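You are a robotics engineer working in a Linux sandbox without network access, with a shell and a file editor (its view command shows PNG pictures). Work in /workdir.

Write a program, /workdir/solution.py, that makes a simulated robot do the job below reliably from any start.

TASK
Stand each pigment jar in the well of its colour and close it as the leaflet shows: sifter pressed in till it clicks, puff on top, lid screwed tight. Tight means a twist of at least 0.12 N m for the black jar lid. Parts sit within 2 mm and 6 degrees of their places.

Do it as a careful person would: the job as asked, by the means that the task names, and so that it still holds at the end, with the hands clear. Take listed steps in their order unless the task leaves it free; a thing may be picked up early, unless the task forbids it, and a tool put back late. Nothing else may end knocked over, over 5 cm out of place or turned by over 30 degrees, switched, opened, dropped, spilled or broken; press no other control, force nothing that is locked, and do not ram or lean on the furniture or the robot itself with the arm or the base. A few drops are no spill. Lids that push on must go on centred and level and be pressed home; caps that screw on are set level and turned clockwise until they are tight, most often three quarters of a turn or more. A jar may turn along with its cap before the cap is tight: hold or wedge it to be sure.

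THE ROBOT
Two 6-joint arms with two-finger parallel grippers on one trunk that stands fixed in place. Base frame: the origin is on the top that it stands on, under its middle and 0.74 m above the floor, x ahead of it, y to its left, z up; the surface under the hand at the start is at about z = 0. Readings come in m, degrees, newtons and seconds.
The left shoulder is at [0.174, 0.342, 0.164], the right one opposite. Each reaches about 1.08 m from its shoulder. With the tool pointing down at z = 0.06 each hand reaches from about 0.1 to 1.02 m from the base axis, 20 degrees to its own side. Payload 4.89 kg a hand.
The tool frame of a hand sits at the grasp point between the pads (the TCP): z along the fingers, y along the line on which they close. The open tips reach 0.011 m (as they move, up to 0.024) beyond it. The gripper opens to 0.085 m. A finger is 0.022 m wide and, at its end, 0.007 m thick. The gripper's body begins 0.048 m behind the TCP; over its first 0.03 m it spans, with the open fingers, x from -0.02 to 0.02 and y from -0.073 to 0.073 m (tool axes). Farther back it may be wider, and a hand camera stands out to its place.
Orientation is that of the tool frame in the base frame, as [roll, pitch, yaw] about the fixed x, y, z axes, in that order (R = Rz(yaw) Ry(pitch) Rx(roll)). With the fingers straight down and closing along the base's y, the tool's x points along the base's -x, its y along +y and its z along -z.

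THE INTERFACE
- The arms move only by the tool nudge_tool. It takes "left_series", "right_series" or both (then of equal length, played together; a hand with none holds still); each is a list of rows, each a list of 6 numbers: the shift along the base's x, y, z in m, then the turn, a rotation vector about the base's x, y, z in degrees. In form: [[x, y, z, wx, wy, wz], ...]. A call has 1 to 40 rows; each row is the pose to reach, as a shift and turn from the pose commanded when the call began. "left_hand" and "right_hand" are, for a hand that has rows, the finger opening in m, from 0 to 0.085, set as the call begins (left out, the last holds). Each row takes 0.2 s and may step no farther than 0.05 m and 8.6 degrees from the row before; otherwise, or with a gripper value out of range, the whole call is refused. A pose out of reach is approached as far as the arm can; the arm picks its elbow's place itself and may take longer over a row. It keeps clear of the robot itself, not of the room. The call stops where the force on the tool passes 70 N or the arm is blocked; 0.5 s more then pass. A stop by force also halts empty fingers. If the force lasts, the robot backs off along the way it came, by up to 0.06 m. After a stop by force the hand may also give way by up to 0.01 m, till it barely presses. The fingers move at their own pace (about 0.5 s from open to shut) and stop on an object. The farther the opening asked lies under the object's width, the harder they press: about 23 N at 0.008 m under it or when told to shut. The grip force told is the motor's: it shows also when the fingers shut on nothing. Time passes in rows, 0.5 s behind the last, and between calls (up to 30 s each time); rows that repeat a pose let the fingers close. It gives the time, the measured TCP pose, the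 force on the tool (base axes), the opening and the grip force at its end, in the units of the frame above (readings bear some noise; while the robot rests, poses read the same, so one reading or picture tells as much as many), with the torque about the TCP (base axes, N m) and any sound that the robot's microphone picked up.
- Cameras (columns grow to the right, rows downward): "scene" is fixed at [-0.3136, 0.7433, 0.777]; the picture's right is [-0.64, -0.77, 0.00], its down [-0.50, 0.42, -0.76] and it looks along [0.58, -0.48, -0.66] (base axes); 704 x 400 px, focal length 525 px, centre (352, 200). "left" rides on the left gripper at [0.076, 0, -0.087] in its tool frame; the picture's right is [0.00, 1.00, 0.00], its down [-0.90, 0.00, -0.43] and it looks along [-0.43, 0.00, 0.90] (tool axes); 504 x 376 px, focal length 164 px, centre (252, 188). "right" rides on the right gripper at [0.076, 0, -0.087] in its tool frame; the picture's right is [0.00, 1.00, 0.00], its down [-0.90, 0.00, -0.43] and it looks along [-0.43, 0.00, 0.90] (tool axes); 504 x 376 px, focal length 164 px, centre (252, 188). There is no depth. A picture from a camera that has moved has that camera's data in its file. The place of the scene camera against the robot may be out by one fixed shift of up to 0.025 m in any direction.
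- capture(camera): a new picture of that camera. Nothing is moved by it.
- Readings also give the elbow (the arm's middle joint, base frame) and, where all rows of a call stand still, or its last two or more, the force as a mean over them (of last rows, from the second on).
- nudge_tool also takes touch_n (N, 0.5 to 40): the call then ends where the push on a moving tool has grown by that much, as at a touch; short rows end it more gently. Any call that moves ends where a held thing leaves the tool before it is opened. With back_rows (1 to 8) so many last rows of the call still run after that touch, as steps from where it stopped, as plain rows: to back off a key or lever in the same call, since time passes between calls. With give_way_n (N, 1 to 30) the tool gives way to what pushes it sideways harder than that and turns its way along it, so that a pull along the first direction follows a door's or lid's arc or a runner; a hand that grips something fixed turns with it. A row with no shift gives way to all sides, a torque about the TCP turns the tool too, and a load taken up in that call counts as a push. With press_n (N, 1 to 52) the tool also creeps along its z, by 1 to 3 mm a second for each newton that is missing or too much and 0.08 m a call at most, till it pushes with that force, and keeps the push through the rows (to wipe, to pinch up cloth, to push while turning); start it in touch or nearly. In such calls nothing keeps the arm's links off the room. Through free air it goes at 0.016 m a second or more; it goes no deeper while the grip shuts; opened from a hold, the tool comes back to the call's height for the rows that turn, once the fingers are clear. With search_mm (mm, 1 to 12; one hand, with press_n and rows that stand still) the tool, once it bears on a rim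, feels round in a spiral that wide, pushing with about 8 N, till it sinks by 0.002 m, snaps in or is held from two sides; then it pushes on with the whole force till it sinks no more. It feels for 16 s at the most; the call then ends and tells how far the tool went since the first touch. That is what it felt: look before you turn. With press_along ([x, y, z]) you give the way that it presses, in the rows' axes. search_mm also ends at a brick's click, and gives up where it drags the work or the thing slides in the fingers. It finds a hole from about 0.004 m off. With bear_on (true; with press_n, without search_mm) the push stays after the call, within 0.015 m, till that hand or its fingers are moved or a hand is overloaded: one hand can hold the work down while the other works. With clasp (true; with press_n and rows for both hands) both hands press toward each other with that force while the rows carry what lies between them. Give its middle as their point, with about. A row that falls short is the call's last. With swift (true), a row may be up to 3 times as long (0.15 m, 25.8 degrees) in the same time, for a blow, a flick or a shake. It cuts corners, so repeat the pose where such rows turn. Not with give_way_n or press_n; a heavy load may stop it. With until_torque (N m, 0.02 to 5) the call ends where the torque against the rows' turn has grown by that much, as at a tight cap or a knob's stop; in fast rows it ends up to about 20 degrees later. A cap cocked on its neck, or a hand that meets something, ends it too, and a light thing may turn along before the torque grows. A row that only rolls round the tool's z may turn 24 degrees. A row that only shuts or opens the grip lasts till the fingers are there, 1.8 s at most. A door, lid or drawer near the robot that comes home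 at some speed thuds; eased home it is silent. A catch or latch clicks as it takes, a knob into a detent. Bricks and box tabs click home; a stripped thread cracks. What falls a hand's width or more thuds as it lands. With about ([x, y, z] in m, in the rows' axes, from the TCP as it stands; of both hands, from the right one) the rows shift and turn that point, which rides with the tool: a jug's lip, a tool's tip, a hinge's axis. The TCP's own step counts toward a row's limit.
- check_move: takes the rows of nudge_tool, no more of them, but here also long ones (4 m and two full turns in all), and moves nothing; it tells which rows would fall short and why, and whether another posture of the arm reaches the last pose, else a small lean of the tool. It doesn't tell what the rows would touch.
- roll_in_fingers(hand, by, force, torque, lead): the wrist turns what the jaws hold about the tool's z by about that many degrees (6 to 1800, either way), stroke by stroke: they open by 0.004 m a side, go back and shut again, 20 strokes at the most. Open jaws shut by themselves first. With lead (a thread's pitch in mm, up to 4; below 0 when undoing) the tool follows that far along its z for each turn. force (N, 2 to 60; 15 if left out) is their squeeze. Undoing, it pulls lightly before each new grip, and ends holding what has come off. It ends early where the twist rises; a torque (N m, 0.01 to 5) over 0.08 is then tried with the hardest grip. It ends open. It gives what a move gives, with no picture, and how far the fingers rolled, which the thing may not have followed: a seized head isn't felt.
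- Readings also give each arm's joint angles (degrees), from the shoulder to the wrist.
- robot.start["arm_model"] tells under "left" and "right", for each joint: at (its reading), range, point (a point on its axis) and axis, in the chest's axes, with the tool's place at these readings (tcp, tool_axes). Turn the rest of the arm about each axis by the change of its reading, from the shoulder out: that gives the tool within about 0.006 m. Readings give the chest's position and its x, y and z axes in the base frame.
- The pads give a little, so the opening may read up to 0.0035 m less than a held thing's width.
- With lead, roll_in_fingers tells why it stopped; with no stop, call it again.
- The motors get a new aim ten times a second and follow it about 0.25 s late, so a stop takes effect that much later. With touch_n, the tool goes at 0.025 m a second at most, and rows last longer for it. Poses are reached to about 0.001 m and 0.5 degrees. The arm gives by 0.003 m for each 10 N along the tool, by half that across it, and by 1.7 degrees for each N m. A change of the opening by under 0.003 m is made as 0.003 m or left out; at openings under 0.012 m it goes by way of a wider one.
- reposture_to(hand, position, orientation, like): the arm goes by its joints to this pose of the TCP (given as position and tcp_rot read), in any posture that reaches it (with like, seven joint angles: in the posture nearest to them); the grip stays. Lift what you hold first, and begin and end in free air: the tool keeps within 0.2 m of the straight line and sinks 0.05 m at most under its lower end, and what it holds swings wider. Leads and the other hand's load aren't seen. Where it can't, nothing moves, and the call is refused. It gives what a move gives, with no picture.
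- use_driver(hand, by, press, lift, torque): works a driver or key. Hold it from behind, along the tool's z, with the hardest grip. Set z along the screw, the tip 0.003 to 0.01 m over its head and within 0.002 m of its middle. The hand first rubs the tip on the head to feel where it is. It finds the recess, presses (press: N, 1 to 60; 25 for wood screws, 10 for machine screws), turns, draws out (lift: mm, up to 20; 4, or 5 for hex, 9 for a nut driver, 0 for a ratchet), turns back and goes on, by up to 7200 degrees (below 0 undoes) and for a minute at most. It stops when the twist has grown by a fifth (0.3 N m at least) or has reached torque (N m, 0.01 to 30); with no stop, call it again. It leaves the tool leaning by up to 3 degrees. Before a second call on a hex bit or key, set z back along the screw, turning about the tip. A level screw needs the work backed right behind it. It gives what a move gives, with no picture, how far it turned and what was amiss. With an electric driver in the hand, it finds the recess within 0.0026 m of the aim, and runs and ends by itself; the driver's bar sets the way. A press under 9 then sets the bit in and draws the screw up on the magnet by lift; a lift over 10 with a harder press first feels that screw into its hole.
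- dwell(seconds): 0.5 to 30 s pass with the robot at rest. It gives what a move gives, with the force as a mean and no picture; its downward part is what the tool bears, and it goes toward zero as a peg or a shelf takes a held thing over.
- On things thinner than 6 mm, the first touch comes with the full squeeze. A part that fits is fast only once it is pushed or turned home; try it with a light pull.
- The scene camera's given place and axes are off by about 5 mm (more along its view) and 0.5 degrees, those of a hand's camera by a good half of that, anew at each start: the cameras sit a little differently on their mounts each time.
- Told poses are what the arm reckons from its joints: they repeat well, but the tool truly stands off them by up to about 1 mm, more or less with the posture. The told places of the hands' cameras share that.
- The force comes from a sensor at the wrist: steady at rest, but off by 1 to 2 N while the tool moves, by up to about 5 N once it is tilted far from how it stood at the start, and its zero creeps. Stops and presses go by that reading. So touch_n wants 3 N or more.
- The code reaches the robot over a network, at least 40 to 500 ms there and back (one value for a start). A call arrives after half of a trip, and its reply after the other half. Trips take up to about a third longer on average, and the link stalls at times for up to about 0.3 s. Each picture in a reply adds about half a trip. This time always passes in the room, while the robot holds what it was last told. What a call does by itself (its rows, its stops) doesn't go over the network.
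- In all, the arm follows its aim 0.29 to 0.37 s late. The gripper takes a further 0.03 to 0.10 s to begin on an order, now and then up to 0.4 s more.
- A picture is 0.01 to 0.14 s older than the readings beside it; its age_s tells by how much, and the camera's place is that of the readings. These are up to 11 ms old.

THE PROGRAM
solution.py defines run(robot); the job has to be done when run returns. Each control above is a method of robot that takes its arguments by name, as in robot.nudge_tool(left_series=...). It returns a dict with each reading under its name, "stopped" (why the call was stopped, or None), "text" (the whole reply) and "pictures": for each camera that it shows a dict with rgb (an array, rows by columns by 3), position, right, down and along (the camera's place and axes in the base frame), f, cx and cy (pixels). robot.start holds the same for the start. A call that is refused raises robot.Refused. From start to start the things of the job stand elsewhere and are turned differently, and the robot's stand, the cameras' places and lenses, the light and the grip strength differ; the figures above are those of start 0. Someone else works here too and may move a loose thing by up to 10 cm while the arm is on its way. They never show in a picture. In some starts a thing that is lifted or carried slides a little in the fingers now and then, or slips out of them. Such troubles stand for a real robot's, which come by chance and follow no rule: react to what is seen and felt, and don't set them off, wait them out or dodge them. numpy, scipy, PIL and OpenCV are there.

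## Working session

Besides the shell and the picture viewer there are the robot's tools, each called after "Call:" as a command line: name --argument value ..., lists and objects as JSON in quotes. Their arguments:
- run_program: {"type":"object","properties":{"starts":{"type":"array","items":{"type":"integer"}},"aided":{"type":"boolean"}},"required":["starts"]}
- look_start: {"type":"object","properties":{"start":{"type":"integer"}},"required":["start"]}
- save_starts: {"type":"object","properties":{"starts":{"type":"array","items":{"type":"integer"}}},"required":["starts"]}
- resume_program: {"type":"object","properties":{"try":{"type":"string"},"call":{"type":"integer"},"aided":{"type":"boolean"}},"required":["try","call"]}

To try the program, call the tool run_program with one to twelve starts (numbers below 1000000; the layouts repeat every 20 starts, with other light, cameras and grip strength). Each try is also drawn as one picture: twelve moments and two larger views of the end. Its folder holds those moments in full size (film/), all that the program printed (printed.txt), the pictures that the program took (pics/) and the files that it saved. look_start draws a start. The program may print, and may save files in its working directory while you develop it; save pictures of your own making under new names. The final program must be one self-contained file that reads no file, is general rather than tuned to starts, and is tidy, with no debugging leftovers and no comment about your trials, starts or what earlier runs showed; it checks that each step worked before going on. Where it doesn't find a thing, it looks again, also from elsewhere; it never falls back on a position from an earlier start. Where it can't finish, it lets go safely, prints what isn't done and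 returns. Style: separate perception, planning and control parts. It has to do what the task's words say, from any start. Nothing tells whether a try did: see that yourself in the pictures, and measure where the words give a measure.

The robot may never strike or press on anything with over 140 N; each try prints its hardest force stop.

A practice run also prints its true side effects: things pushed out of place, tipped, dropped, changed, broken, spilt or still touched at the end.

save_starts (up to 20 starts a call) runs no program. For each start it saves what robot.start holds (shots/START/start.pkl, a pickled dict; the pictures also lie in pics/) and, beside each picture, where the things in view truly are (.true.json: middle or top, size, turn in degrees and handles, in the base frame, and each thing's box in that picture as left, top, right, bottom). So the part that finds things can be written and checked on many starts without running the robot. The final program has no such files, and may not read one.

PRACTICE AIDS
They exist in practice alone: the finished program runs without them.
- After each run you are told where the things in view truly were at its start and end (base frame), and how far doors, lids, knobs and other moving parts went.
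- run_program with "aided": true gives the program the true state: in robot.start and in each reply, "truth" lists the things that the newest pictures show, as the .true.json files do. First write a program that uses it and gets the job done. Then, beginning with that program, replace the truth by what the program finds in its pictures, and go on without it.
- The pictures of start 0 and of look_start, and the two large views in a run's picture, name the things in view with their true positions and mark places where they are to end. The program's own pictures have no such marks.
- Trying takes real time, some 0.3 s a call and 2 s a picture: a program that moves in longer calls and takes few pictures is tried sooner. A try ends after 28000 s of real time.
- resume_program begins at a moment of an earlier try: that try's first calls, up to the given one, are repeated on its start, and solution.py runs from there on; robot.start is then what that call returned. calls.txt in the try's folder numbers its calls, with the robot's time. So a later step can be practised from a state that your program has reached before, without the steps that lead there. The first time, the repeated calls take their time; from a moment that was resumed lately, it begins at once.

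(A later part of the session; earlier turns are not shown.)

```bash
cd /workdir && wc -l src/*.py && cat src/a_head.py src/b_see.py
```

```text
  115 src/a_head.py
  212 src/b_see.py
  156 src/c_parts.py
  245 src/d_plan.py
  152 src/e_hand.py
  411 src/f_job.py
 1291 total
"""Stands five pigment jars in their wells and closes each with a sifter, a puff and a lid.

Parts: geometry (shared), perception, planning, control, and the job that joins them.
Lengths are in metres, angles in degrees, places in the robot's base frame.
"""
from contextlib import suppress
from dataclasses import dataclass, field, replace
from functools import cached_property, partial
from itertools import product

import cv2
import numpy as np
from scipy.ndimage import gaussian_filter1d, label, map_coordinates
from scipy.optimize import least_squares, linear_sum_assignment
from scipy.spatial.transform import Rotation

# ======================================================================================
# Geometry
# ======================================================================================

UP = np.array([0.0, 0.0, 1.0])
WORK_AREA = np.array([[0.08, -0.40], [0.56, 0.70]])

TRAY_FLOOR = 0.004
PUFF_STAND = 0.008
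BLOCK_TOP = 0.0193
BLOCK_HALF = np.array([0.095, 0.062])
WELL_FLOOR = 0.0102
WELLS = np.array([[-2, 1], [0, 1], [2, 1], [-1, -1], [1, -1]]) * 0.031
STRIPS = WELLS - [0.0, 0.024]
STRIP_HALF = np.array([0.0172, 0.003])
JAR_BODY = 0.016
SIFTER_HOME = 0.033
LID_HOME = 0.0285
LID_PITCH = 0.002
HUES = {"pink": 0.0, "red": 37.0, "yellow": 86.0, "teal": 211.0, "purple": 310.0}


@dataclass(frozen=True)
class Kind:
    """A sort of part: its size, and how the fingers take it."""
    name: str
    width: float
    height: float
    mark: float      # height over its foot of the mark by which it is measured
    seat: float      # height of its foot where it is let go in the assembly
    bite: float      # height of the fingers' edge over its foot
    squeeze: float   # opening asked for to hold it


JAR = Kind("jar", 0.034, 0.028, 0.028, WELL_FLOOR, 0.0095, 0.020)
SIFTER = Kind("sifter", 0.0268, 0.009, 0.0062, 0.0345, 0.0048, 0.018)
PUFF = Kind("puff", 0.020, 0.008, 0.007, 0.0390, 0.0036, 0.016)
LID = Kind("lid", 0.034, 0.0215, 0.0215, 0.0345, 0.0095, 0.020)
KINDS = (JAR, SIFTER, PUFF, LID)
FINGER_ROOM = 0.009   # how much wider than a part the fingers open round it


def unit(angle):
    """Level unit vector(s) with that heading."""
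    a = np.radians(angle)
    return np.stack([np.cos(a), np.sin(a), np.zeros_like(a)], -1)


def turned(points, angle):
    """Plane points turned about the origin."""
    c, s, _ = unit(angle)
    return np.asarray(points) @ np.array([[c, s], [-s, c]])


def lifted(points, z):
    """Plane points put at height z."""
    points = np.asarray(points, float)[..., :2]
    return np.concatenate([points, np.full(points.shape[:-1] + (1,), z)], -1)


def wrap(angle, period=360.0):
    return (angle + period / 2) % period - period / 2


def apart(a, b):
    """Level distance between two places."""
    return float(np.hypot(a[0] - b[0], a[1] - b[1]))


def around(point, reach):
    """The square area that reaches so far from a place."""
    return point[:2] + np.array([[-reach], [reach]])


@dataclass(eq=False)
class Part:
    """A part that stands upright; foot is the middle of its underside."""
    kind: Kind
    foot: np.ndarray
    yaw: float = 0.0
    colour: str = ""


@dataclass
class Block:
    centre: np.ndarray
    yaw: float
    colours: tuple = ()

    def place(self, points):
        return self.centre + turned(points, self.yaw)

    def well(self, index):
        return self.place(WELLS[index])

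    def covers(self, point, margin=0.0):
        return bool(np.all(np.abs(turned(point[:2] - self.centre, -self.yaw)) < BLOCK_HALF + margin))


# ======================================================================================
# Perception
# ======================================================================================

CAMERA_PLACE = np.array([0.0764, 0.0, -0.087])
CAMERA_AXES = np.array([[0.0, -0.9026, -0.4305], [1.0, 0.0, 0.0], [0.0, -0.4305, 0.9026]])
OPPONENT = np.array([[1, -1, 0], [1, 1, -2]]) / np.sqrt([[2], [6]])
CLEAR_ROWS = 205       # the fingers show below this row of a hand's picture
FINGER_DEPTH = 0.118   # how far their ends lie in front of the camera


class View:
    """A hand camera's picture with the tool's place and opening when it was taken.

    mount corrects the camera's place on the hand: a shift and a turn (six numbers).
    """

    def __init__(self, picture, tcp, opening, mount):
        told = np.stack([picture["right"], picture["down"], picture["along"]], 1)
        self.tool = Rotation.from_matrix(told @ CAMERA_AXES.T).as_matrix()
        self.tcp = np.array(tcp, float)
        self.focal = picture["f"]
        self.middle = np.array([picture["cx"], picture["cy"]]) - 0.5
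        self.finger_aside = self.focal * opening / 2 / FINGER_DEPTH
        self.set_mount(mount)

        rgb = np.asarray(picture["rgb"], np.float32)[..., :3]
        top = np.log(rgb[:CLEAR_ROWS] + 8).reshape(-1, 3)
        light = top.mean(1)
        cast = np.median((top - light[:, None])[light >= np.percentile(light, 40)], 0)
        balanced = ((rgb + 8) * np.exp(-cast)).astype(np.float32)
        self.rgb = balanced + ((rgb - 240) / 10).clip(0, 1) * (balanced.max(2, keepdims=True) - balanced)  # overexposed
        logs = np.log(self.rgb)
        self.light = np.log(self.rgb @ np.float32([0.299, 0.587, 0.114]))
        self.white = logs.min(2)
        self.warm = logs[..., 0] - logs[..., 2]
        self.chroma = (logs @ OPPONENT.T).astype(np.float32)
        self.vivid = np.linalg.norm(self.chroma, axis=2)
        self.plain = np.exp(self.white - 0.5 * self.vivid)
        self.tan = np.exp(self.light + 3 * self.warm.clip(0, 0.25))

    def set_mount(self, mount):
        self.eye = self.tcp + self.tool @ (CAMERA_PLACE + mount[:3])
        self.axes = self.tool @ CAMERA_AXES @ Rotation.from_rotvec(mount[3:], degrees=True).as_matrix()

    def project(self, points):
        seen = (points - self.eye) @ self.axes
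        return self.middle + self.focal * seen[..., :2] / np.maximum(seen[..., 2:], 1e-4)

    def on_plane(self, pixels, z):
        rays = lifted((pixels - self.middle) / self.focal, 1.0) @ self.axes.T
        return self.eye + rays * (z - self.eye[2]) / rays[..., 2:]

    def sample(self, image, points):
        """The image's values at points in space; NaN outside the picture."""
        pixels = self.project(points)
        if image.ndim == 3:
            return np.stack([self.sample(image[..., i], points) for i in range(image.shape[2])], -1)
        return map_coordinates(image, [pixels[..., 1], pixels[..., 0]], order=1, cval=np.nan)

    def plan(self, image, area, z, cell):
        """The image as seen from above on the plane z; rows run along x, columns along y."""
        xs, ys = (np.arange(area[0][i], area[1][i], cell) for i in (0, 1))
        grid = lifted(np.stack(np.meshgrid(xs, ys, indexing="ij"), -1), z)
        pixels = self.project(grid).astype(np.float32)
        return cv2.remap(image, pixels[..., 0], pixels[..., 1], cv2.INTER_LINEAR, borderMode=cv2.BORDER_REPLICATE)

    def shows(self, point):
        """Whether a place lies well inside the picture: above the fingers, between them or beside them."""
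        column, row = self.project(point)
        aside = abs(column - self.middle[0]) - self.finger_aside
        lowest = CLEAR_ROWS + (70 if aside < -12 else max(0.0, 0.5 * (aside - 35)))
        return 15 < column < self.light.shape[1] - 15 and 15 < row < lowest

    def slant(self, point):
        """Level offset of the line of sight for each metre of height."""
        return (self.eye[:2] - point[:2]) / (self.eye[2] - point[2])


def hue_gaps(chroma):
    """Angles between the hue of chroma and each of the pigments' hues."""
    hue = np.degrees(np.arctan2(chroma[..., 1], chroma[..., 0]))
    return np.abs(wrap(hue[..., None] - np.array(list(HUES.values()))))


def find_edges(view, image, points, normals, reach, ridge=False):
    """Offsets along the normals to the steepest rise (or to a ridge) and how strong it is."""
    cell, pad = 0.0001, 20
    steps = cell * np.arange(-round(reach / cell) - pad, round(reach / cell) + pad + 1)
    profiles = view.sample(image, points[:, None] + steps[:, None] * normals[:, None])
    if ridge:
        response = -100 * gaussian_filter1d(profiles, 7, axis=1, order=2, truncate=2.8)
        response += 100 * profiles * gaussian_filter1d(np.ones(99), 7, order=2, truncate=2.8)[50]
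    else:
        response = 10 * gaussian_filter1d(profiles, 5, axis=1, order=1)
    response = np.nan_to_num(response[:, pad:-pad])
    best = response.argmax(1)
    inside = (best > 0) & (best < response.shape[1] - 1)
    return steps[pad:-pad][best], response.max(1) * inside


def solve_robustly(design, values, scale):
    """Linear fit that disregards stray values; gives the solution and the residuals."""
    weights = np.ones(len(values))
    for spread in scale * np.array([8, 4, 2, 1.4, 1, 1]):
        normal = design.T @ (design * weights[:, None]) + 1e-9 * np.eye(design.shape[1])
        solution = np.linalg.solve(normal, design.T @ (values * weights))
        residuals = values - design @ solution
        weights = 1 / (1 + (residuals / spread) ** 2) ** 2
    return solution, residuals


# ---- the block -----------------------------------------------------------------------

def strip_sections():
    """Cross-sections of the colour strips in the block's frame: middle, direction, half length."""
    sections = []
    for strip in STRIPS:
        sections += [(strip + [x, 0], [0.0, 1.0], STRIP_HALF[1]) for x in np.linspace(-0.014, 0.014, 15)]
        sections += [(strip + [0, y], [1.0, 0.0], STRIP_HALF[0]) for y in np.linspace(-0.0014, 0.0014, 5)]
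    return [np.array(column) for column in zip(*sections)]


SECTION_MIDDLES, SECTION_WAYS, SECTION_HALVES = strip_sections()


def fit_block(view, guess, reaches=(0.0045, 0.003, 0.0015)):
    """Fits the block to its colour strips. Gives (block, sections used, their pixels) or None."""
    block, scale = guess, 1.0
    for reach in reaches:
        middles = lifted(block.place(SECTION_MIDDLES * scale), BLOCK_TOP)
        ways = lifted(turned(SECTION_WAYS, block.yaw), 0.0)
        ends = ways * SECTION_HALVES[:, None] * scale
        (ahead, rise_a), (behind, rise_b) = (
            find_edges(view, view.plain, middles + side * ends, side * ways, reach) for side in (1, -1))
        offsets = (ahead - behind) / 2
        found = middles + ways * offsets[:, None]
        used = ((np.minimum(rise_a, rise_b) > 0.06 * np.exp(view.sample(view.light, found)))
                & (np.abs(ahead + behind + 0.0008) < 0.0022) & (view.sample(view.vivid, found) > 0.22))
        if used.sum() < 20:
            return None
        arms = middles[:, :2] - block.centre
        design = np.c_[ways[:, :2], (turned(arms, 90) * ways[:, :2]).sum(1), (arms * ways[:, :2]).sum(1)]
        prior = np.array([[0, 0, 0, 0.01]])
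        step, residuals = solve_robustly(np.r_[design[used], prior], np.r_[offsets[used], 0.01 * (1 - scale)], 0.0003)
        block = Block(block.centre + step[:2], block.yaw + np.degrees(step[2]), block.colours)
        scale += step[3]
    used[used] = np.abs(residuals[:-1]) < 0.0006
    ends_seen = (used & (SECTION_WAYS[:, 0] > 0)).reshape(len(STRIPS), -1).sum(1)
    sides_seen = (used & (SECTION_WAYS[:, 1] > 0)).reshape(len(STRIPS), -1).sum(1)
    if (ends_seen >= 2).sum() < 2 or (sides_seen >= 6).sum() < 2 or abs(scale - 1) > 0.08:
        return None
    return block, used, view.project(found[used])


def guess_blocks(view):
    """Rough poses of the block, best first: where bars of colour lie in the pattern of its strips."""
    cell = 0.002
    vivid = np.minimum(view.plan(view.vivid, WORK_AREA, BLOCK_TOP, cell), 0.45)

    def at(image, offsets, yaw):
        return np.stack([np.roll(image, -shift, (0, 1)) for shift in np.rint(turned(offsets, yaw) / cell).astype(int)])

    guesses = []
    for yaw in range(-180, 180, 2):
        line = at(vivid, [(x, 0) for x in (-0.013, -0.004, 0.004, 0.013)], yaw).mean(0)
        beside = np.maximum(at(line, [(0, -0.007)], yaw)[0], at(vivid, [(-0.023, 0), (0.023, 0)], yaw).mean(0))
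        score = at(line - beside, STRIPS, yaw).clip(-0.05).sum(0) + 0.3 * at(vivid, WELLS, yaw).sum(0)
        peak = np.unravel_index(score.argmax(), score.shape)
        guesses.append((score[peak], Block(WORK_AREA[0] + cell * np.array(peak), float(yaw))))
    return [block for _, block in sorted(guesses, key=lambda guess: -guess[0])]


def read_colours(view, block, used):
    """The colour of each well, and for how many wells the view bears it out."""
    chroma = np.nan_to_num(view.sample(view.chroma, lifted(block.place(SECTION_MIDDLES), BLOCK_TOP)))
    votes = ((hue_gaps(chroma) < 18) & used[:, None]).reshape(len(STRIPS), -1, len(HUES)).sum(1)
    colours = block.colours or tuple(list(HUES)[i] for i in linear_sum_assignment(-votes)[1])
    return colours, sum(votes[well, list(HUES).index(colour)] >= 5 for well, colour in enumerate(colours))


def find_block(view, known=None):
    """The best fit of the block in the view, as fit_block gives it, or None."""
    fit = known and fit_block(view, known)
    if fit and apart(fit[0].centre, known.centre) < 0.002:
        return fit
    fits = []
    for guess in guess_blocks(view)[:6]:
        fit = fit_block(view, replace(guess, colours=known.colours if known else ()))
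        if fit:
            fit[0].colours, borne_out = read_colours(view, *fit[:2])
            fits += [fit] if borne_out >= (3 if known else 4) else []
    return max(fits, key=lambda fit: fit[1].sum(), default=None)


def calibrate(sightings):
    """From (view, block fit) pairs of a block at rest: the camera's mount, the block, and the worst misfit."""
    def residuals(values):
        block, misfits = Block(values[6:8] / 1000, values[8]), []
        for view, (_, used, pixels) in sightings:
            view.set_mount(np.r_[values[:3] / 1000, values[3:6]])
            gaps = view.on_plane(pixels, BLOCK_TOP)[:, :2] - block.place(SECTION_MIDDLES[used])
            misfits.append(1000 * (gaps * turned(SECTION_WAYS[used], block.yaw)).sum(1))
        return misfits

    first = sightings[0][1][0]
    values = least_squares(lambda v: np.concatenate(residuals(v) + [v[:3] / 10, v[3:6]]),
                           np.r_[np.zeros(6), first.centre * 1000, first.yaw], loss="soft_l1", f_scale=0.3).x
    misfit = max(np.sqrt(np.mean(np.square(r))) for r in residuals(values)) / 1000
    return np.r_[values[:3] / 1000, values[3:6]], replace(first, centre=values[6:8] / 1000, yaw=values[8]), misfit
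```

```bash
cd /workdir && cat src/c_parts.py src/d_plan.py
```

```text
# ---- the parts -----------------------------------------------------------------------

NECK_RADIUS = 0.0134
RIM_RADIUS = 0.0123
RING_RADIUS = 0.012
HOLES_RADIUS = 0.0063
SPOKES = unit(np.arange(48) * 7.5)


def likeness(view, kind, area, z):
    """A top view, in cells of 1 mm, of how much each place looks like the middle of such a part."""
    def plan(image):
        return cv2.GaussianBlur(view.plan(image, area, z, 0.001), (0, 0), 0.6)

    def ring(image, radius):
        shifts = np.rint(SPOKES[::3, :2] * radius * 1000).astype(int)
        return np.stack([np.roll(image, -shift, (0, 1)) for shift in shifts])

    def nearly_all(contrasts):
        return np.partition(contrasts, 3, axis=0)[3]

    def middle(image):
        return cv2.blur(plan(image), (7, 7))

    light, vivid = plan(view.light), middle(view.vivid)
    if kind is JAR:
        plain = plan(view.white - view.vivid)
        return nearly_all(ring(plain, RIM_RADIUS) - ring(plain, 0.003)) * (vivid > 0.25) / 4
    if kind is SIFTER:
        white = plan(view.white)
        return nearly_all(ring(white, 0.0115) - ring(white, 0.017)) * (vivid < 0.12)
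    if kind is PUFF:
        tan = light + plan(view.warm)
        return nearly_all(ring(tan, 0.0075) - ring(tan, 0.014)) * (middle(view.warm) > 0.08) * (vivid < 0.55)
    copper = cv2.dilate(light + plan(view.warm), np.ones((3, 3)))
    dark = nearly_all(np.median(view.light[:CLEAR_ROWS]) - ring(light, 0.015)) > 0.3
    return nearly_all(ring(copper, RING_RADIUS) - ring(copper, 0.006)) * dark * (vivid < 0.3) / 3


def fit_circle(view, image, centre, radius, ridge=False, wall=0.0):
    """Fits a bright ring or disc. Gives its centre, its radius and the share of it that was seen.

    A disc that tops a wall of the same colour is fitted only where the camera cannot see that wall.
    """
    centre, grown = np.array(centre, float), 0.0
    spokes = SPOKES[SPOKES[:, :2] @ view.slant(centre) * wall < 0.0008]
    for reach in (0.003, 0.0018, 0.0012):
        offsets, strength = find_edges(view, image, centre + spokes * (radius + grown), -spokes, reach, ridge)
        used = strength > 0.2 * np.percentile(strength, 75) + 1e-6
        if used.sum() < 12:
            return centre, radius, 0.0
        design = np.r_[np.c_[spokes[used, :2], np.ones(used.sum())], [[0, 0, 2]]]
        step, residuals = solve_robustly(design, np.r_[-offsets[used], -2 * grown], 0.0004)
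        centre[:2] += step[:2]
        grown += step[2]
    return centre, radius + grown, np.sum(np.abs(residuals[:-1]) < 0.0005) / len(spokes)


def fit_holes(view, centre):
    """Fits a sifter's seven holes. Gives their middle and how dark the fainter ones are."""
    cell, half = 0.0002, 0.0165
    light = view.plan(view.light, np.array([centre[:2] - half, centre[:2] + half]), centre[2], cell)
    dark = cv2.GaussianBlur(light, (0, 0), 9) - cv2.GaussianBlur(light, (0, 0), 3.5)
    best = (-np.inf, centre)
    for angle in np.arange(0, 60, 3.0):
        shifts = np.rint(np.r_[[[0, 0]], unit(angle + np.arange(6) * 60)[:, :2]] * HOLES_RADIUS / cell).astype(int)
        holes = np.sort([np.roll(dark, -shift, (0, 1))[50:-50, 50:-50] for shift in shifts], axis=0)
        score = holes[:5].mean(0)
        peak = np.array(np.unravel_index(score.argmax(), score.shape))
        if score.max() > best[0]:
            best = (score.max(), lifted(centre[:2] - half + (peak + 50) * cell, centre[2]))
    return best[1], best[0]


def fit_square(view, foot, chroma):
    """The turn of a jar's square body, from the outline of its colour."""
    colour = view.rgb @ (chroma @ OPPONENT).astype(np.float32)
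    yaws = np.arange(-45.0, 45.0)
    normals = unit(yaws[:, None] + np.arange(4) * 90.0)[:, :, None]
    along = np.cross(UP, normals) * np.linspace(-0.016, 0.016, 17)[:, None]
    points = foot + UP * JAR_BODY + normals * JAR.width / 2 + along
    contrast = view.sample(colour, points - 0.0012 * normals) - view.sample(colour, points + 0.0012 * normals)
    return yaws[gaussian_filter1d(np.nan_to_num(contrast).sum((1, 2)), 2, mode="wrap").argmax()]


def has_colour_of(view, kind, mark):
    """Whether the middle of a part's top is as light and as coloured as that kind's."""
    middle = mark + np.r_[SPOKES[::3] * 0.003, SPOKES[1::3] * 0.006]
    light, warm, vivid = (np.median(view.sample(image, middle)) for image in (view.light, view.warm, view.vivid))
    dark = light < np.median(view.light[:CLEAR_ROWS]) - 0.75
    return {JAR: vivid > 0.3, SIFTER: not dark and vivid < 0.28 and warm < 0.14,
            PUFF: not dark and vivid < 0.55 and warm > 0.12, LID: dark and vivid < 0.55}[kind]


def measure(view, kind, foot):
    """Measures a part that stands within about 3 mm of foot, at that height. Gives a Part or None."""
    mark = foot + UP * kind.mark
    if kind is SIFTER:
        mark, darkness = fit_holes(view, mark)
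        good = darkness > 0.022
    else:
        images, radius, wall = {JAR: ([np.exp(view.white)], RIM_RADIUS, 0.0), LID: ([view.light], RING_RADIUS, 0.0),
                                PUFF: ([np.exp(view.light), view.tan], PUFF.width / 2, PUFF.height)}[kind]
        fits = [fit_circle(view, image, mark, radius, kind is not PUFF, wall) for image in images]
        mark, found, seen = max(fits, key=lambda fit: fit[2] - abs(fit[1] - radius) / 0.005)
        good = seen > 0.6 and abs(found - radius) < 0.001
    if not (good and has_colour_of(view, kind, mark)):
        return None
    part = Part(kind, mark - UP * kind.mark)
    if kind is JAR:
        chroma = np.median(np.nan_to_num(view.sample(view.chroma, mark + SPOKES * 0.003)), 0)
        part.colour = list(HUES)[hue_gaps(chroma).argmin()]
        part.yaw = fit_square(view, part.foot, chroma)
    return part


def find_parts(view, kind, area, z):
    """The parts of a kind in an area of the view, taken to stand at height z."""
    area = area + np.array([[-0.02], [0.02]])
    score = likeness(view, kind, area, z + kind.mark)
    peaks = np.argwhere((score >= cv2.dilate(score, np.ones((17, 17)))) & (score > 0.17))
    peaks = peaks[np.all((peaks >= 20) & (peaks < np.array(score.shape) - 20), axis=1)]
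    feet = [foot for foot in lifted(area[0] + peaks * 0.001, z) if view.shows(foot + UP * kind.mark)]
    return [part for part in (measure(view, kind, foot) for foot in feet) if part]


def find_near(view, kind, foot, reach=0.008):
    """The part of that kind nearest to foot, taken to stand at its height, or None."""
    parts = find_parts(view, kind, around(foot, reach), foot[2]) or [measure(view, kind, foot)]
    return min(filter(None, parts), key=lambda part: apart(part.foot, foot), default=None)


def triangulate(kind, first, second):
    """The foot of a part from two (view, foot) pairs, both measured at one assumed height.

    Where the height comes out near that of a known surface, the part is taken to stand on it.
    """
    (slant_a, a), (slant_b, b) = sorted(((view.slant(foot + UP * kind.mark), foot) for view, foot in (first, second)),
                                        key=lambda sight: np.hypot(*sight[0]))
    parallax = slant_b - slant_a
    height = a[2] + (a - b)[:2] @ parallax / (parallax @ parallax + 1e-4)
    surfaces = (PUFF_STAND, TRAY_FLOOR) if kind is PUFF else (TRAY_FLOOR,)
    height = next((level for level in (*surfaces, 0.0, BLOCK_TOP) if abs(level - height) < 0.002), height)
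    return a + np.append(slant_a, 1.0) * (height - a[2])


def find_padded_neck(view, axis):
    """The axis of a jar that bears a sifter with a puff in its middle, seen from above, or None."""
    top = lifted(axis, SIFTER_HOME + SIFTER.height)
    neck, radius, neck_seen = fit_circle(view, np.exp(view.white - view.vivid), top, NECK_RADIUS)
    puff, _, puff_seen = fit_circle(view, view.tan, lifted(neck, PUFF.seat + PUFF.mark), PUFF.width / 2)
    tan, white = (np.median(view.sample(view.warm, neck + SPOKES * ring)) for ring in (0.006, 0.012))
    found = min(neck_seen, puff_seen) > 0.5 and abs(radius - NECK_RADIUS) < 0.001 and tan - white > 0.08
    return neck[:2] if found and apart(puff, neck) < 0.0018 else None


# ======================================================================================
# Planning
# ======================================================================================

FINGER_HALF = 0.011
FINGER_THICK = 0.007
WRIST_BACK = 0.242
WRIST_ASIDE = 0.133
STRETCH = (0.25, 0.86)   # how near to its arm's base and how far from it a wrist may be
WRIST_TURN = 145.0
LEANS = (0, 5, 10, 15, 20, 25, 30, 35)
LEAFLET_FOOT = 0.45
LEAFLET_SLOPE = 0.5
LEAFLET_TOP = 0.29
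LEAFLET_SPAN = (-0.16, 0.47)
HAND_OUTLINE = np.array([(x, side * y, z) for side in (1, -1) for x, y, z in (
    (0.011, 0.03, 0.023), (-0.011, 0.03, 0.023), (0.02, 0.066, -0.04), (-0.02, 0.066, -0.04),
    (-0.04, 0.03, -0.08), (-0.04, 0.03, -0.16), (0.098, 0.025, -0.075))])


@dataclass(frozen=True, eq=False)
class Pose:
    """A pose of the tool: fingers down, camera behind the heading yaw, wrist leaned toward that heading."""
    tcp: np.ndarray
    yaw: float = 0.0
    lean: float = 0.0

    @cached_property
    def axes(self):
        return Rotation.from_euler("ZY", [self.yaw, self.lean + 180], degrees=True).as_matrix()

    def carry(self, points):
        """Points of the tool's frame in the base frame."""
        return self.tcp + np.asarray(points) @ self.axes.T

    def shifted(self, shift):
        return replace(self, tcp=self.tcp + shift)


def tip_reach(opening):
    """How far the fingers' ends lie beyond the TCP."""
    return np.interp(opening, [0, 0.027, 0.034, 0.045, 0.06, 0.085], [0.0237, 0.0234, 0.0229, 0.0217, 0.0187, 0.011])


def grasp_pose(kind, foot, yaw, lean):
    """The pose in which the fingers' edge crosses the part's axis at the height of its bite."""
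    pose = Pose(foot + UP * kind.bite, yaw, lean)
    return replace(pose, tcp=pose.carry([FINGER_HALF * np.tan(np.radians(lean)), 0, -tip_reach(kind.width)]))


def sighting(pose, point):
    """The pose shifted level so that its camera stands over the point."""
    return pose.shifted(lifted(point[:2] - pose.carry(CAMERA_PLACE)[:2], 0.0))


@dataclass(frozen=True, eq=False)
class Arm:
    side: str
    base: np.ndarray

    def outward(self, pose):
        return pose.carry([0, 0, -WRIST_BACK])[:2] - self.base

    def easy_yaw(self, pose):
        """The yaw at which the wrist is in the middle of its range."""
        x, y = self.outward(pose)
        return np.degrees(np.arctan2(y, x) + np.sign(self.base[1]) * np.arcsin(min(1, WRIST_ASIDE / np.hypot(x, y))))

    def unwound(self, pose):
        easy = self.easy_yaw(pose)
        return replace(pose, yaw=easy + wrap(pose.yaw - easy))

    def strain(self, pose):
        """0 for a pose in easy reach; about 1 where the arm may fall short."""
        stretch, turn = np.hypot(*self.outward(pose)), abs(wrap(pose.yaw - self.easy_yaw(pose)))
        return max(0, STRETCH[0] - stretch, stretch - STRETCH[1]) / 0.01 + max(0, turn - WRIST_TURN) / 5

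    def roomy(self, pose, least=STRETCH[0]):
        """The pose moved away from the arm's base, if its wrist is too near."""
        outward = self.outward(pose)
        return pose.shifted(lifted(outward * max(0, least / np.hypot(*outward) - 1), 0.0))

    def route(self, start, goal):
        """Poses from start to goal, eased at both ends, that skirt the arm's base."""
        start, goal = self.unwound(start), self.unwound(goal)
        least = min(STRETCH[0], *(np.hypot(*self.outward(pose)) for pose in (start, goal)))
        turn = np.hypot(goal.yaw - start.yaw, goal.lean - start.lean)
        count = int(max(np.linalg.norm(goal.tcp - start.tcp) / 0.028, turn / 6.5)) + 2
        shares = np.cumsum(np.r_[0.5, np.ones(count - 2), 0.5]) / (count - 1)
        return [self.roomy(Pose(start.tcp + share * (goal.tcp - start.tcp), start.yaw + share * (goal.yaw - start.yaw),
                                start.lean + share * (goal.lean - start.lean)), least) for share in shares]

    def way_to_rest(self):
        """Poses that lead from over the arm's tray to where it leaves the other arm room."""
        if self.side == "left":
            return [Pose(np.array([0.38, 0.48, 0.25])), Pose(np.array([0.35, 0.75, 0.3]), 45),
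                    Pose(np.array([0.17, 0.9, 0.3]), 80)]
        return [Pose(np.array([0.40, -0.22, 0.25])), Pose(np.array([0.5, -0.33, 0.28]))]

    def lookouts(self, yaw=0.0):
        """Poses from which the arm's camera sees its own tray, the middle, and then the rest of the table."""
        own, other = (0.46, -0.02) if self.side == "left" else (-0.13, 0.33)
        places = [(0.40, own, 0.17, 0), (0.37, 0.16, 0.17, 5), (0.32, 0.10, 0.14, 12), (0.42, 0.22, 0.14, 0),
                  (0.33, own - 0.07, 0.14, 12), (0.42, own - 0.07, 0.14, 0), (0.42, own + 0.09, 0.14, 0),
                  (0.33, own + 0.09, 0.14, 12), (0.39, other, 0.17, 5)]
        return [self.roomy(Pose(np.array([x, y, z]), yaw, lean)) for x, y, z, lean in places]


@dataclass
class Scene:
    """What is known of the table: the block, the loose parts, and each well's axis and progress."""
    block: Block = None
    loose: list = field(default_factory=list)
    axes: list = field(default_factory=list)
    progress: list = field(default_factory=lambda: [0] * len(WELLS))

    def set_block(self, block):
        self.block = block
        self.axes = [block.well(index) for index in range(len(WELLS))]

    def forget(self, point):
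        self.loose = [part for part in self.loose if apart(part.foot, point) > 0.012]

    def add(self, part):
        self.forget(part.foot)
        self.loose.append(part)

    def update(self, view, area):
        """Replaces what was known of the loose parts in that area by what the view shows."""
        def in_view(part):
            return np.all((area[0] < part.foot[:2]) & (part.foot[:2] < area[1])) and view.shows(part.foot)

        self.loose = [part for part in self.loose if not in_view(part)]
        for kind in reversed(KINDS):
            for part in find_parts(view, kind, area, PUFF_STAND if kind is PUFF else TRAY_FLOOR):
                if not self.block.covers(part.foot, 0.005):
                    self.add(part)

    def add_strays(self, view, kind, well):
        """Notes parts of a kind that lie on the block, or askew on the given well."""
        askew = find_near(view, kind, lifted(self.axes[well], kind.seat + 0.004), 0.018)
        if askew:
            self.add(askew)
        for part in find_parts(view, kind, around(self.block.centre, 0.115), BLOCK_TOP):
            seated = part.foot[:2] + view.slant(part.foot + UP * kind.mark) * (kind.seat - BLOCK_TOP)
            if self.block.covers(part.foot) and all(apart(seated, axis) > 0.018 for axis in self.axes):
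                self.add(part)

    def leaflet_depth(self, pose):
        """How far the hand reaches into the room where the leaflet may lean."""
        foot = LEAFLET_FOOT
        if self.block:
            foot = max(foot, self.block.place(BLOCK_HALF * [[1, 1], [1, -1], [-1, 1], [-1, -1]])[:, 0].max() + 0.005)
        x, y, z = pose.carry(HAND_OUTLINE).T
        near = (LEAFLET_SPAN[0] < y) & (y < LEAFLET_SPAN[1]) & (z < LEAFLET_TOP)
        return max(0.0, np.max((x - foot - LEAFLET_SLOPE * z) * near))

    def crowding(self, pose, part):
        """How far the open fingers come inside a margin round the part's neighbours."""
        opening = part.kind.width + FINGER_ROOM
        fingers = pose.carry([(x, side * (opening / 2 + out * (FINGER_THICK + 0.3 * up)), tip_reach(opening) - up)
                              for x in (-FINGER_HALF, 0, FINGER_HALF) for side in (1, -1) for out in (0, 1)
                              for up in (0, 0.01, 0.02, 0.03)])
        worst = 0.0
        for other in self.loose:
            if 0.012 < apart(other.foot, part.foot) < 0.08:
                radius = other.kind.width * (0.65 if other.kind is JAR else 0.5)
                gaps = np.maximum(np.hypot(*(fingers - other.foot)[:, :2].T) - radius,
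                                  fingers[:, 2] - other.foot[2] - other.kind.height)
                worst = max(worst, 0.004 - gaps.min())
        return worst

    def hazard(self, arm, pose):
        return arm.strain(pose) + self.leaflet_depth(pose) / 0.005

    def cost(self, arm, pose, point):
        """How awkward it is to work on a point in this pose, and to look at it first."""
        turn = abs(wrap(pose.yaw - arm.easy_yaw(pose)))
        far = max(0.0, np.hypot(*arm.outward(pose)) - 0.6)
        look = sighting(pose.shifted(UP * 0.04), point)
        return self.hazard(arm, pose) + 0.1 * min(5.0, self.hazard(arm, look)) + (turn / 200) ** 2 + 5 * far

    def sights(self, arm, hover, point, unlike=None):
        """Poses level with hover for a look at a point, best first: safe, steep and clear of the fingers.

        With unlike, a pose of another look, the two lines of sight are to differ enough to tell a height.
        """
        def slant(pose):
            line = pose.carry(CAMERA_PLACE) - point
            return line[:2] / line[2]

        def flaws(pose):
            _, down, along = (point - pose.carry(CAMERA_PLACE)) @ pose.axes @ CAMERA_AXES
            alike = max(0.0, 0.45 - np.hypot(*(slant(pose) - slant(unlike)))) if unlike else 0.0
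            return np.hypot(*slant(pose)) + 10 * max(0.0, down / along + 0.12) + 4 * alike + 3 * self.hazard(arm, pose)

        over = sighting(hover, point)
        return sorted((over.shifted(ahead * unit(hover.yaw) + aside * unit(hover.yaw + 90))
                       for ahead in np.arange(-3, 3) * 0.025 for aside in np.arange(-2, 3) * 0.035), key=flaws)

    def transfers(self, arm, part, seat, shunned):
        """Ways to carry a part upright to its seat, as (cost, pick, place). shunned lists yaws that failed."""
        def ranked(thing, lean, penalty):
            yaws = thing.yaw + np.arange(0, 360, 90) if part.kind is JAR else np.arange(0, 360, 15)
            poses = [grasp_pose(part.kind, thing.foot, yaw, lean) for yaw in yaws]
            costs = [self.cost(arm, pose, thing.foot) + penalty(pose) for pose in poses]
            return [(costs[i], poses[i]) for i in np.argsort(costs)[:2]]

        def hindrance(pose):
            oblique = abs(wrap(pose.yaw, 90)) / 20   # close to a tray's rim, fingers fit only along it
            return (self.crowding(pose, part) / 0.001 + oblique * bool(shunned)
                    + 3 * sum(abs(wrap(pose.yaw - yaw, 180)) < 25 for yaw in shunned))

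        return [(pick_cost + place_cost + lean / 20, pick, place) for lean in LEANS
                for (pick_cost, pick), (place_cost, place) in product(ranked(part, lean, hindrance),
                                                                      ranked(seat, lean, lambda pose: 0.0))]

    def stances(self, arm, point, shunned, leans=(0,)):
        """Poses with the TCP at the point, as (cost, pose). shunned lists yaws that failed."""
        poses = [Pose(point, yaw, lean) for yaw in range(0, 360, 15) for lean in leans]
        return [(self.cost(arm, pose, point) + pose.lean / 20 + sum(abs(wrap(pose.yaw - yaw)) < 40 for yaw in shunned),
                 pose) for pose in poses]

    def sweep(self, arm, pose):
        """The first and last yaw of the longest clockwise stroke that is safe in this place."""
        yaws = arm.easy_yaw(pose) + np.arange(WRIST_TURN - 5, -WRIST_TURN, -10)
        depths = np.array([self.leaflet_depth(replace(pose, yaw=yaw)) for yaw in yaws])
        runs, _ = label(depths <= np.sort(depths)[len(depths) // 2] + 0.001)
        longest = yaws[runs == np.bincount(runs[runs > 0]).argmax()]
        return longest[0], longest[-1]

    def calibration_poses(self, arm):
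        """Poses that see the block from several sides, heights and places."""
        over = lifted(self.block.centre, 0.0)
        easy = arm.easy_yaw(Pose(over))
        poses = []
        for turn, aside, height, lean in ((75, 0, 0.13, 0), (75, 0, 0.08, 0), (0, 0.06, 0.08, 0), (0, 0, 0.11, 20),
                                          (0, -0.06, 0.08, 0), (-75, 0, 0.08, 0), (-75, 0, 0.13, 0)):
            yaw = easy + turn
            pose = sighting(Pose(over + UP * height, yaw, lean), over - 0.04 * unit(yaw) + aside * unit(yaw + 90))
            pose = arm.roomy(pose)
            poses.append(arm.roomy(pose.shifted([-self.leaflet_depth(pose), 0, 0])))
        return poses
```

```bash
cd /workdir && cat src/e_hand.py
```

```text
# ======================================================================================
# Control
# ======================================================================================

MOST_ROWS = 40
STILL = np.zeros((3, 6))
ASTRAY = np.array([0.001, 0.001, 0.001, 0.8, 0.8, 0.8])   # more than the arm's usual scatter


class Setback(Exception):
    """A step did not work out; it may be tried again."""


class DeadEnd(Setback):
    """A setback that trying again at once will not mend."""


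class Hand:
    """Moves one arm and its fingers, and checks that they did as told.

    Rows count from the pose last commanded, which the readings scatter around; it is kept as aim.
    """

    def __init__(self, robot, side):
        self.robot = robot
        base = np.add(robot.start["chest position"], robot.start["arm_model"][side]["point"][0])
        self.arm = Arm(side, base[:2])
        self.reading = robot.start
        self.aim = (self.read("position"), self.rotation)
        self.aim_samples = np.ones(6)
        self.mount = np.zeros(6)
        self.hold_force = 0.0
        self.sounds = ""

    def read(self, name):
        return np.array(self.reading[f"{self.arm.side}_{name}"])

    @property
    def rotation(self):
        return Rotation.from_euler("xyz", self.read("tcp_rot"), degrees=True)

    @property
    def pose(self):
        _, across, along = self.rotation.as_matrix().T
        yaw = np.degrees(np.arctan2(across[1], across[0])) - 90
        return Pose(self.read("position"), yaw, np.degrees(np.arctan2(-along @ unit(yaw), -along[2])))

    @property
    def height(self):
        return self.read("position")[2]

    def look(self):
        picture = self.robot.capture(camera=self.arm.side)["pictures"][self.arm.side]
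        return View(picture, self.read("position"), self.read("width"), self.mount)

    def rows_to(self, poses):
        turns = Rotation.from_matrix([pose.axes for pose in poses]) * self.aim[1].inv()
        return np.c_[[pose.tcp - self.aim[0] for pose in poses], turns.as_rotvec(degrees=True)]

    def shift_aim(self, row):
        self.aim = (self.aim[0] + row[:3], Rotation.from_rotvec(row[3:], degrees=True) * self.aim[1])

    def nudge(self, rows, opening=None, **options):
        """Plays the rows. Tells whether the call was stopped."""
        options[f"{self.arm.side}_series"] = np.round(rows, 6).tolist()
        if opening is not None:
            options[f"{self.arm.side}_hand"] = opening
        try:
            self.reading = self.robot.nudge_tool(**options)
        except self.robot.Refused as refusal:
            raise Setback(f"a move was refused: {refusal}") from refusal
        self.sounds += " ".join(line for line in self.reading["text"].splitlines() if line.startswith("heard"))

        self.shift_aim(np.asarray(rows)[-1])
        off = np.r_[self.read("position") - self.aim[0], (self.rotation * self.aim[1].inv()).as_rotvec(degrees=True)]
        self.aim_samples = np.where(np.abs(off) > ASTRAY, 1, np.minimum(self.aim_samples + 1, 8))
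        self.shift_aim(off / self.aim_samples)

        if self.read("grip_force") < 0.3 * self.hold_force:
            self.hold_force = 0.0
            raise Setback("the part slipped out of the fingers")
        return bool(self.reading["stopped"])

    def legs(self, goals):
        return [self.arm.route(start, goal) for start, goal in zip([self.pose, *goals], goals)]

    def reaches(self, goals):
        """Whether the arm can pass through these poses."""
        legs = self.legs(goals)
        stride = sum(map(len, legs)) // (MOST_ROWS - len(legs)) + 1
        rows = self.rows_to([pose for leg in legs for pose in leg[::-stride][::-1]])
        try:
            return "every row is in reach" in self.robot.check_move(**{f"{self.arm.side}_series": rows.tolist()})["text"]
        except self.robot.Refused:
            return False

    def miss(self, goal):
        turn = Rotation.from_matrix(goal.axes) * self.rotation.inv()
        return np.linalg.norm(goal.tcp - self.read("position")) + 0.03 * turn.magnitude()

    def travel(self, *goals, opening=None):
        """Moves through free air by way of these poses and comes to rest at the last."""
        poses = [pose for leg in self.legs(goals) for pose in leg] + [goals[-1]] * 2
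        for first in range(0, len(poses), MOST_ROWS):
            stage = poses[first:first + MOST_ROWS]
            if self.nudge(self.rows_to(stage), opening) or self.miss(stage[-1]) > 0.012:
                raise Setback(f"the {self.arm.side} arm did not get where it was sent")
        if self.miss(goals[-1]) > 0.0014:
            self.nudge(self.rows_to([goals[-1]] * 2))

    def rise(self, height):
        """Lifts the tool straight up to that height, gently at first."""
        way = height - self.aim[0][2]
        if way > 0.002:
            lifts = np.unique(np.minimum(way, np.cumsum(np.minimum(0.003 * 1.6 ** np.arange(24), 0.025))))
            self.nudge(np.outer(lifts, [0, 0, 1, 0, 0, 0]))

    def lower(self, height, step, force=3.5, slack=0.0015):
        """Sinks straight down to that height or till it touches. Tells whether it touched.

        A touch more than slack above the height is tried again, for it may have been a mere jolt.
        """
        for _ in range(3):
            start, way = self.height, height - self.aim[0][2]
            count = int(np.clip(np.ceil(-way / step), 1, MOST_ROWS - 1))
            shares = np.r_[np.arange(1, count + 1) / count, 1]
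            if not self.nudge(np.outer(shares * way, [0, 0, 1, 0, 0, 0]), touch_n=force):
                return False
            if self.height < height + slack or start - self.height < 0.0006:
                break
        return True

    def grip(self, kind):
        """Closes the fingers on a part of that kind."""
        self.nudge(np.zeros((4, 6)), kind.squeeze)
        if not -0.0026 < self.read("width") - kind.width < 0.0015 or self.read("grip_force") < 1:
            raise Setback(f"the fingers did not close on the {kind.name}")
        self.hold_force = float(self.read("grip_force"))

    def release(self, opening, lift=0.0):
        self.hold_force = 0.0
        self.nudge(STILL + [0, 0, lift, 0, 0, 0], opening)

    def twist(self, angle, step, **options):
        """Turns the tool clockwise about the vertical. Gives the angle turned and whether it was stopped."""
        before = self.pose.yaw
        count = int(np.ceil(abs(angle) / step))
        turns = -angle * np.r_[np.arange(1, count + 1) / count, 1]
        stopped = self.nudge(np.outer(turns, [0, 0, 0, 0, 0, 1]), **options)
        return angle / 2 + wrap(before - self.pose.yaw - angle / 2), stopped
```

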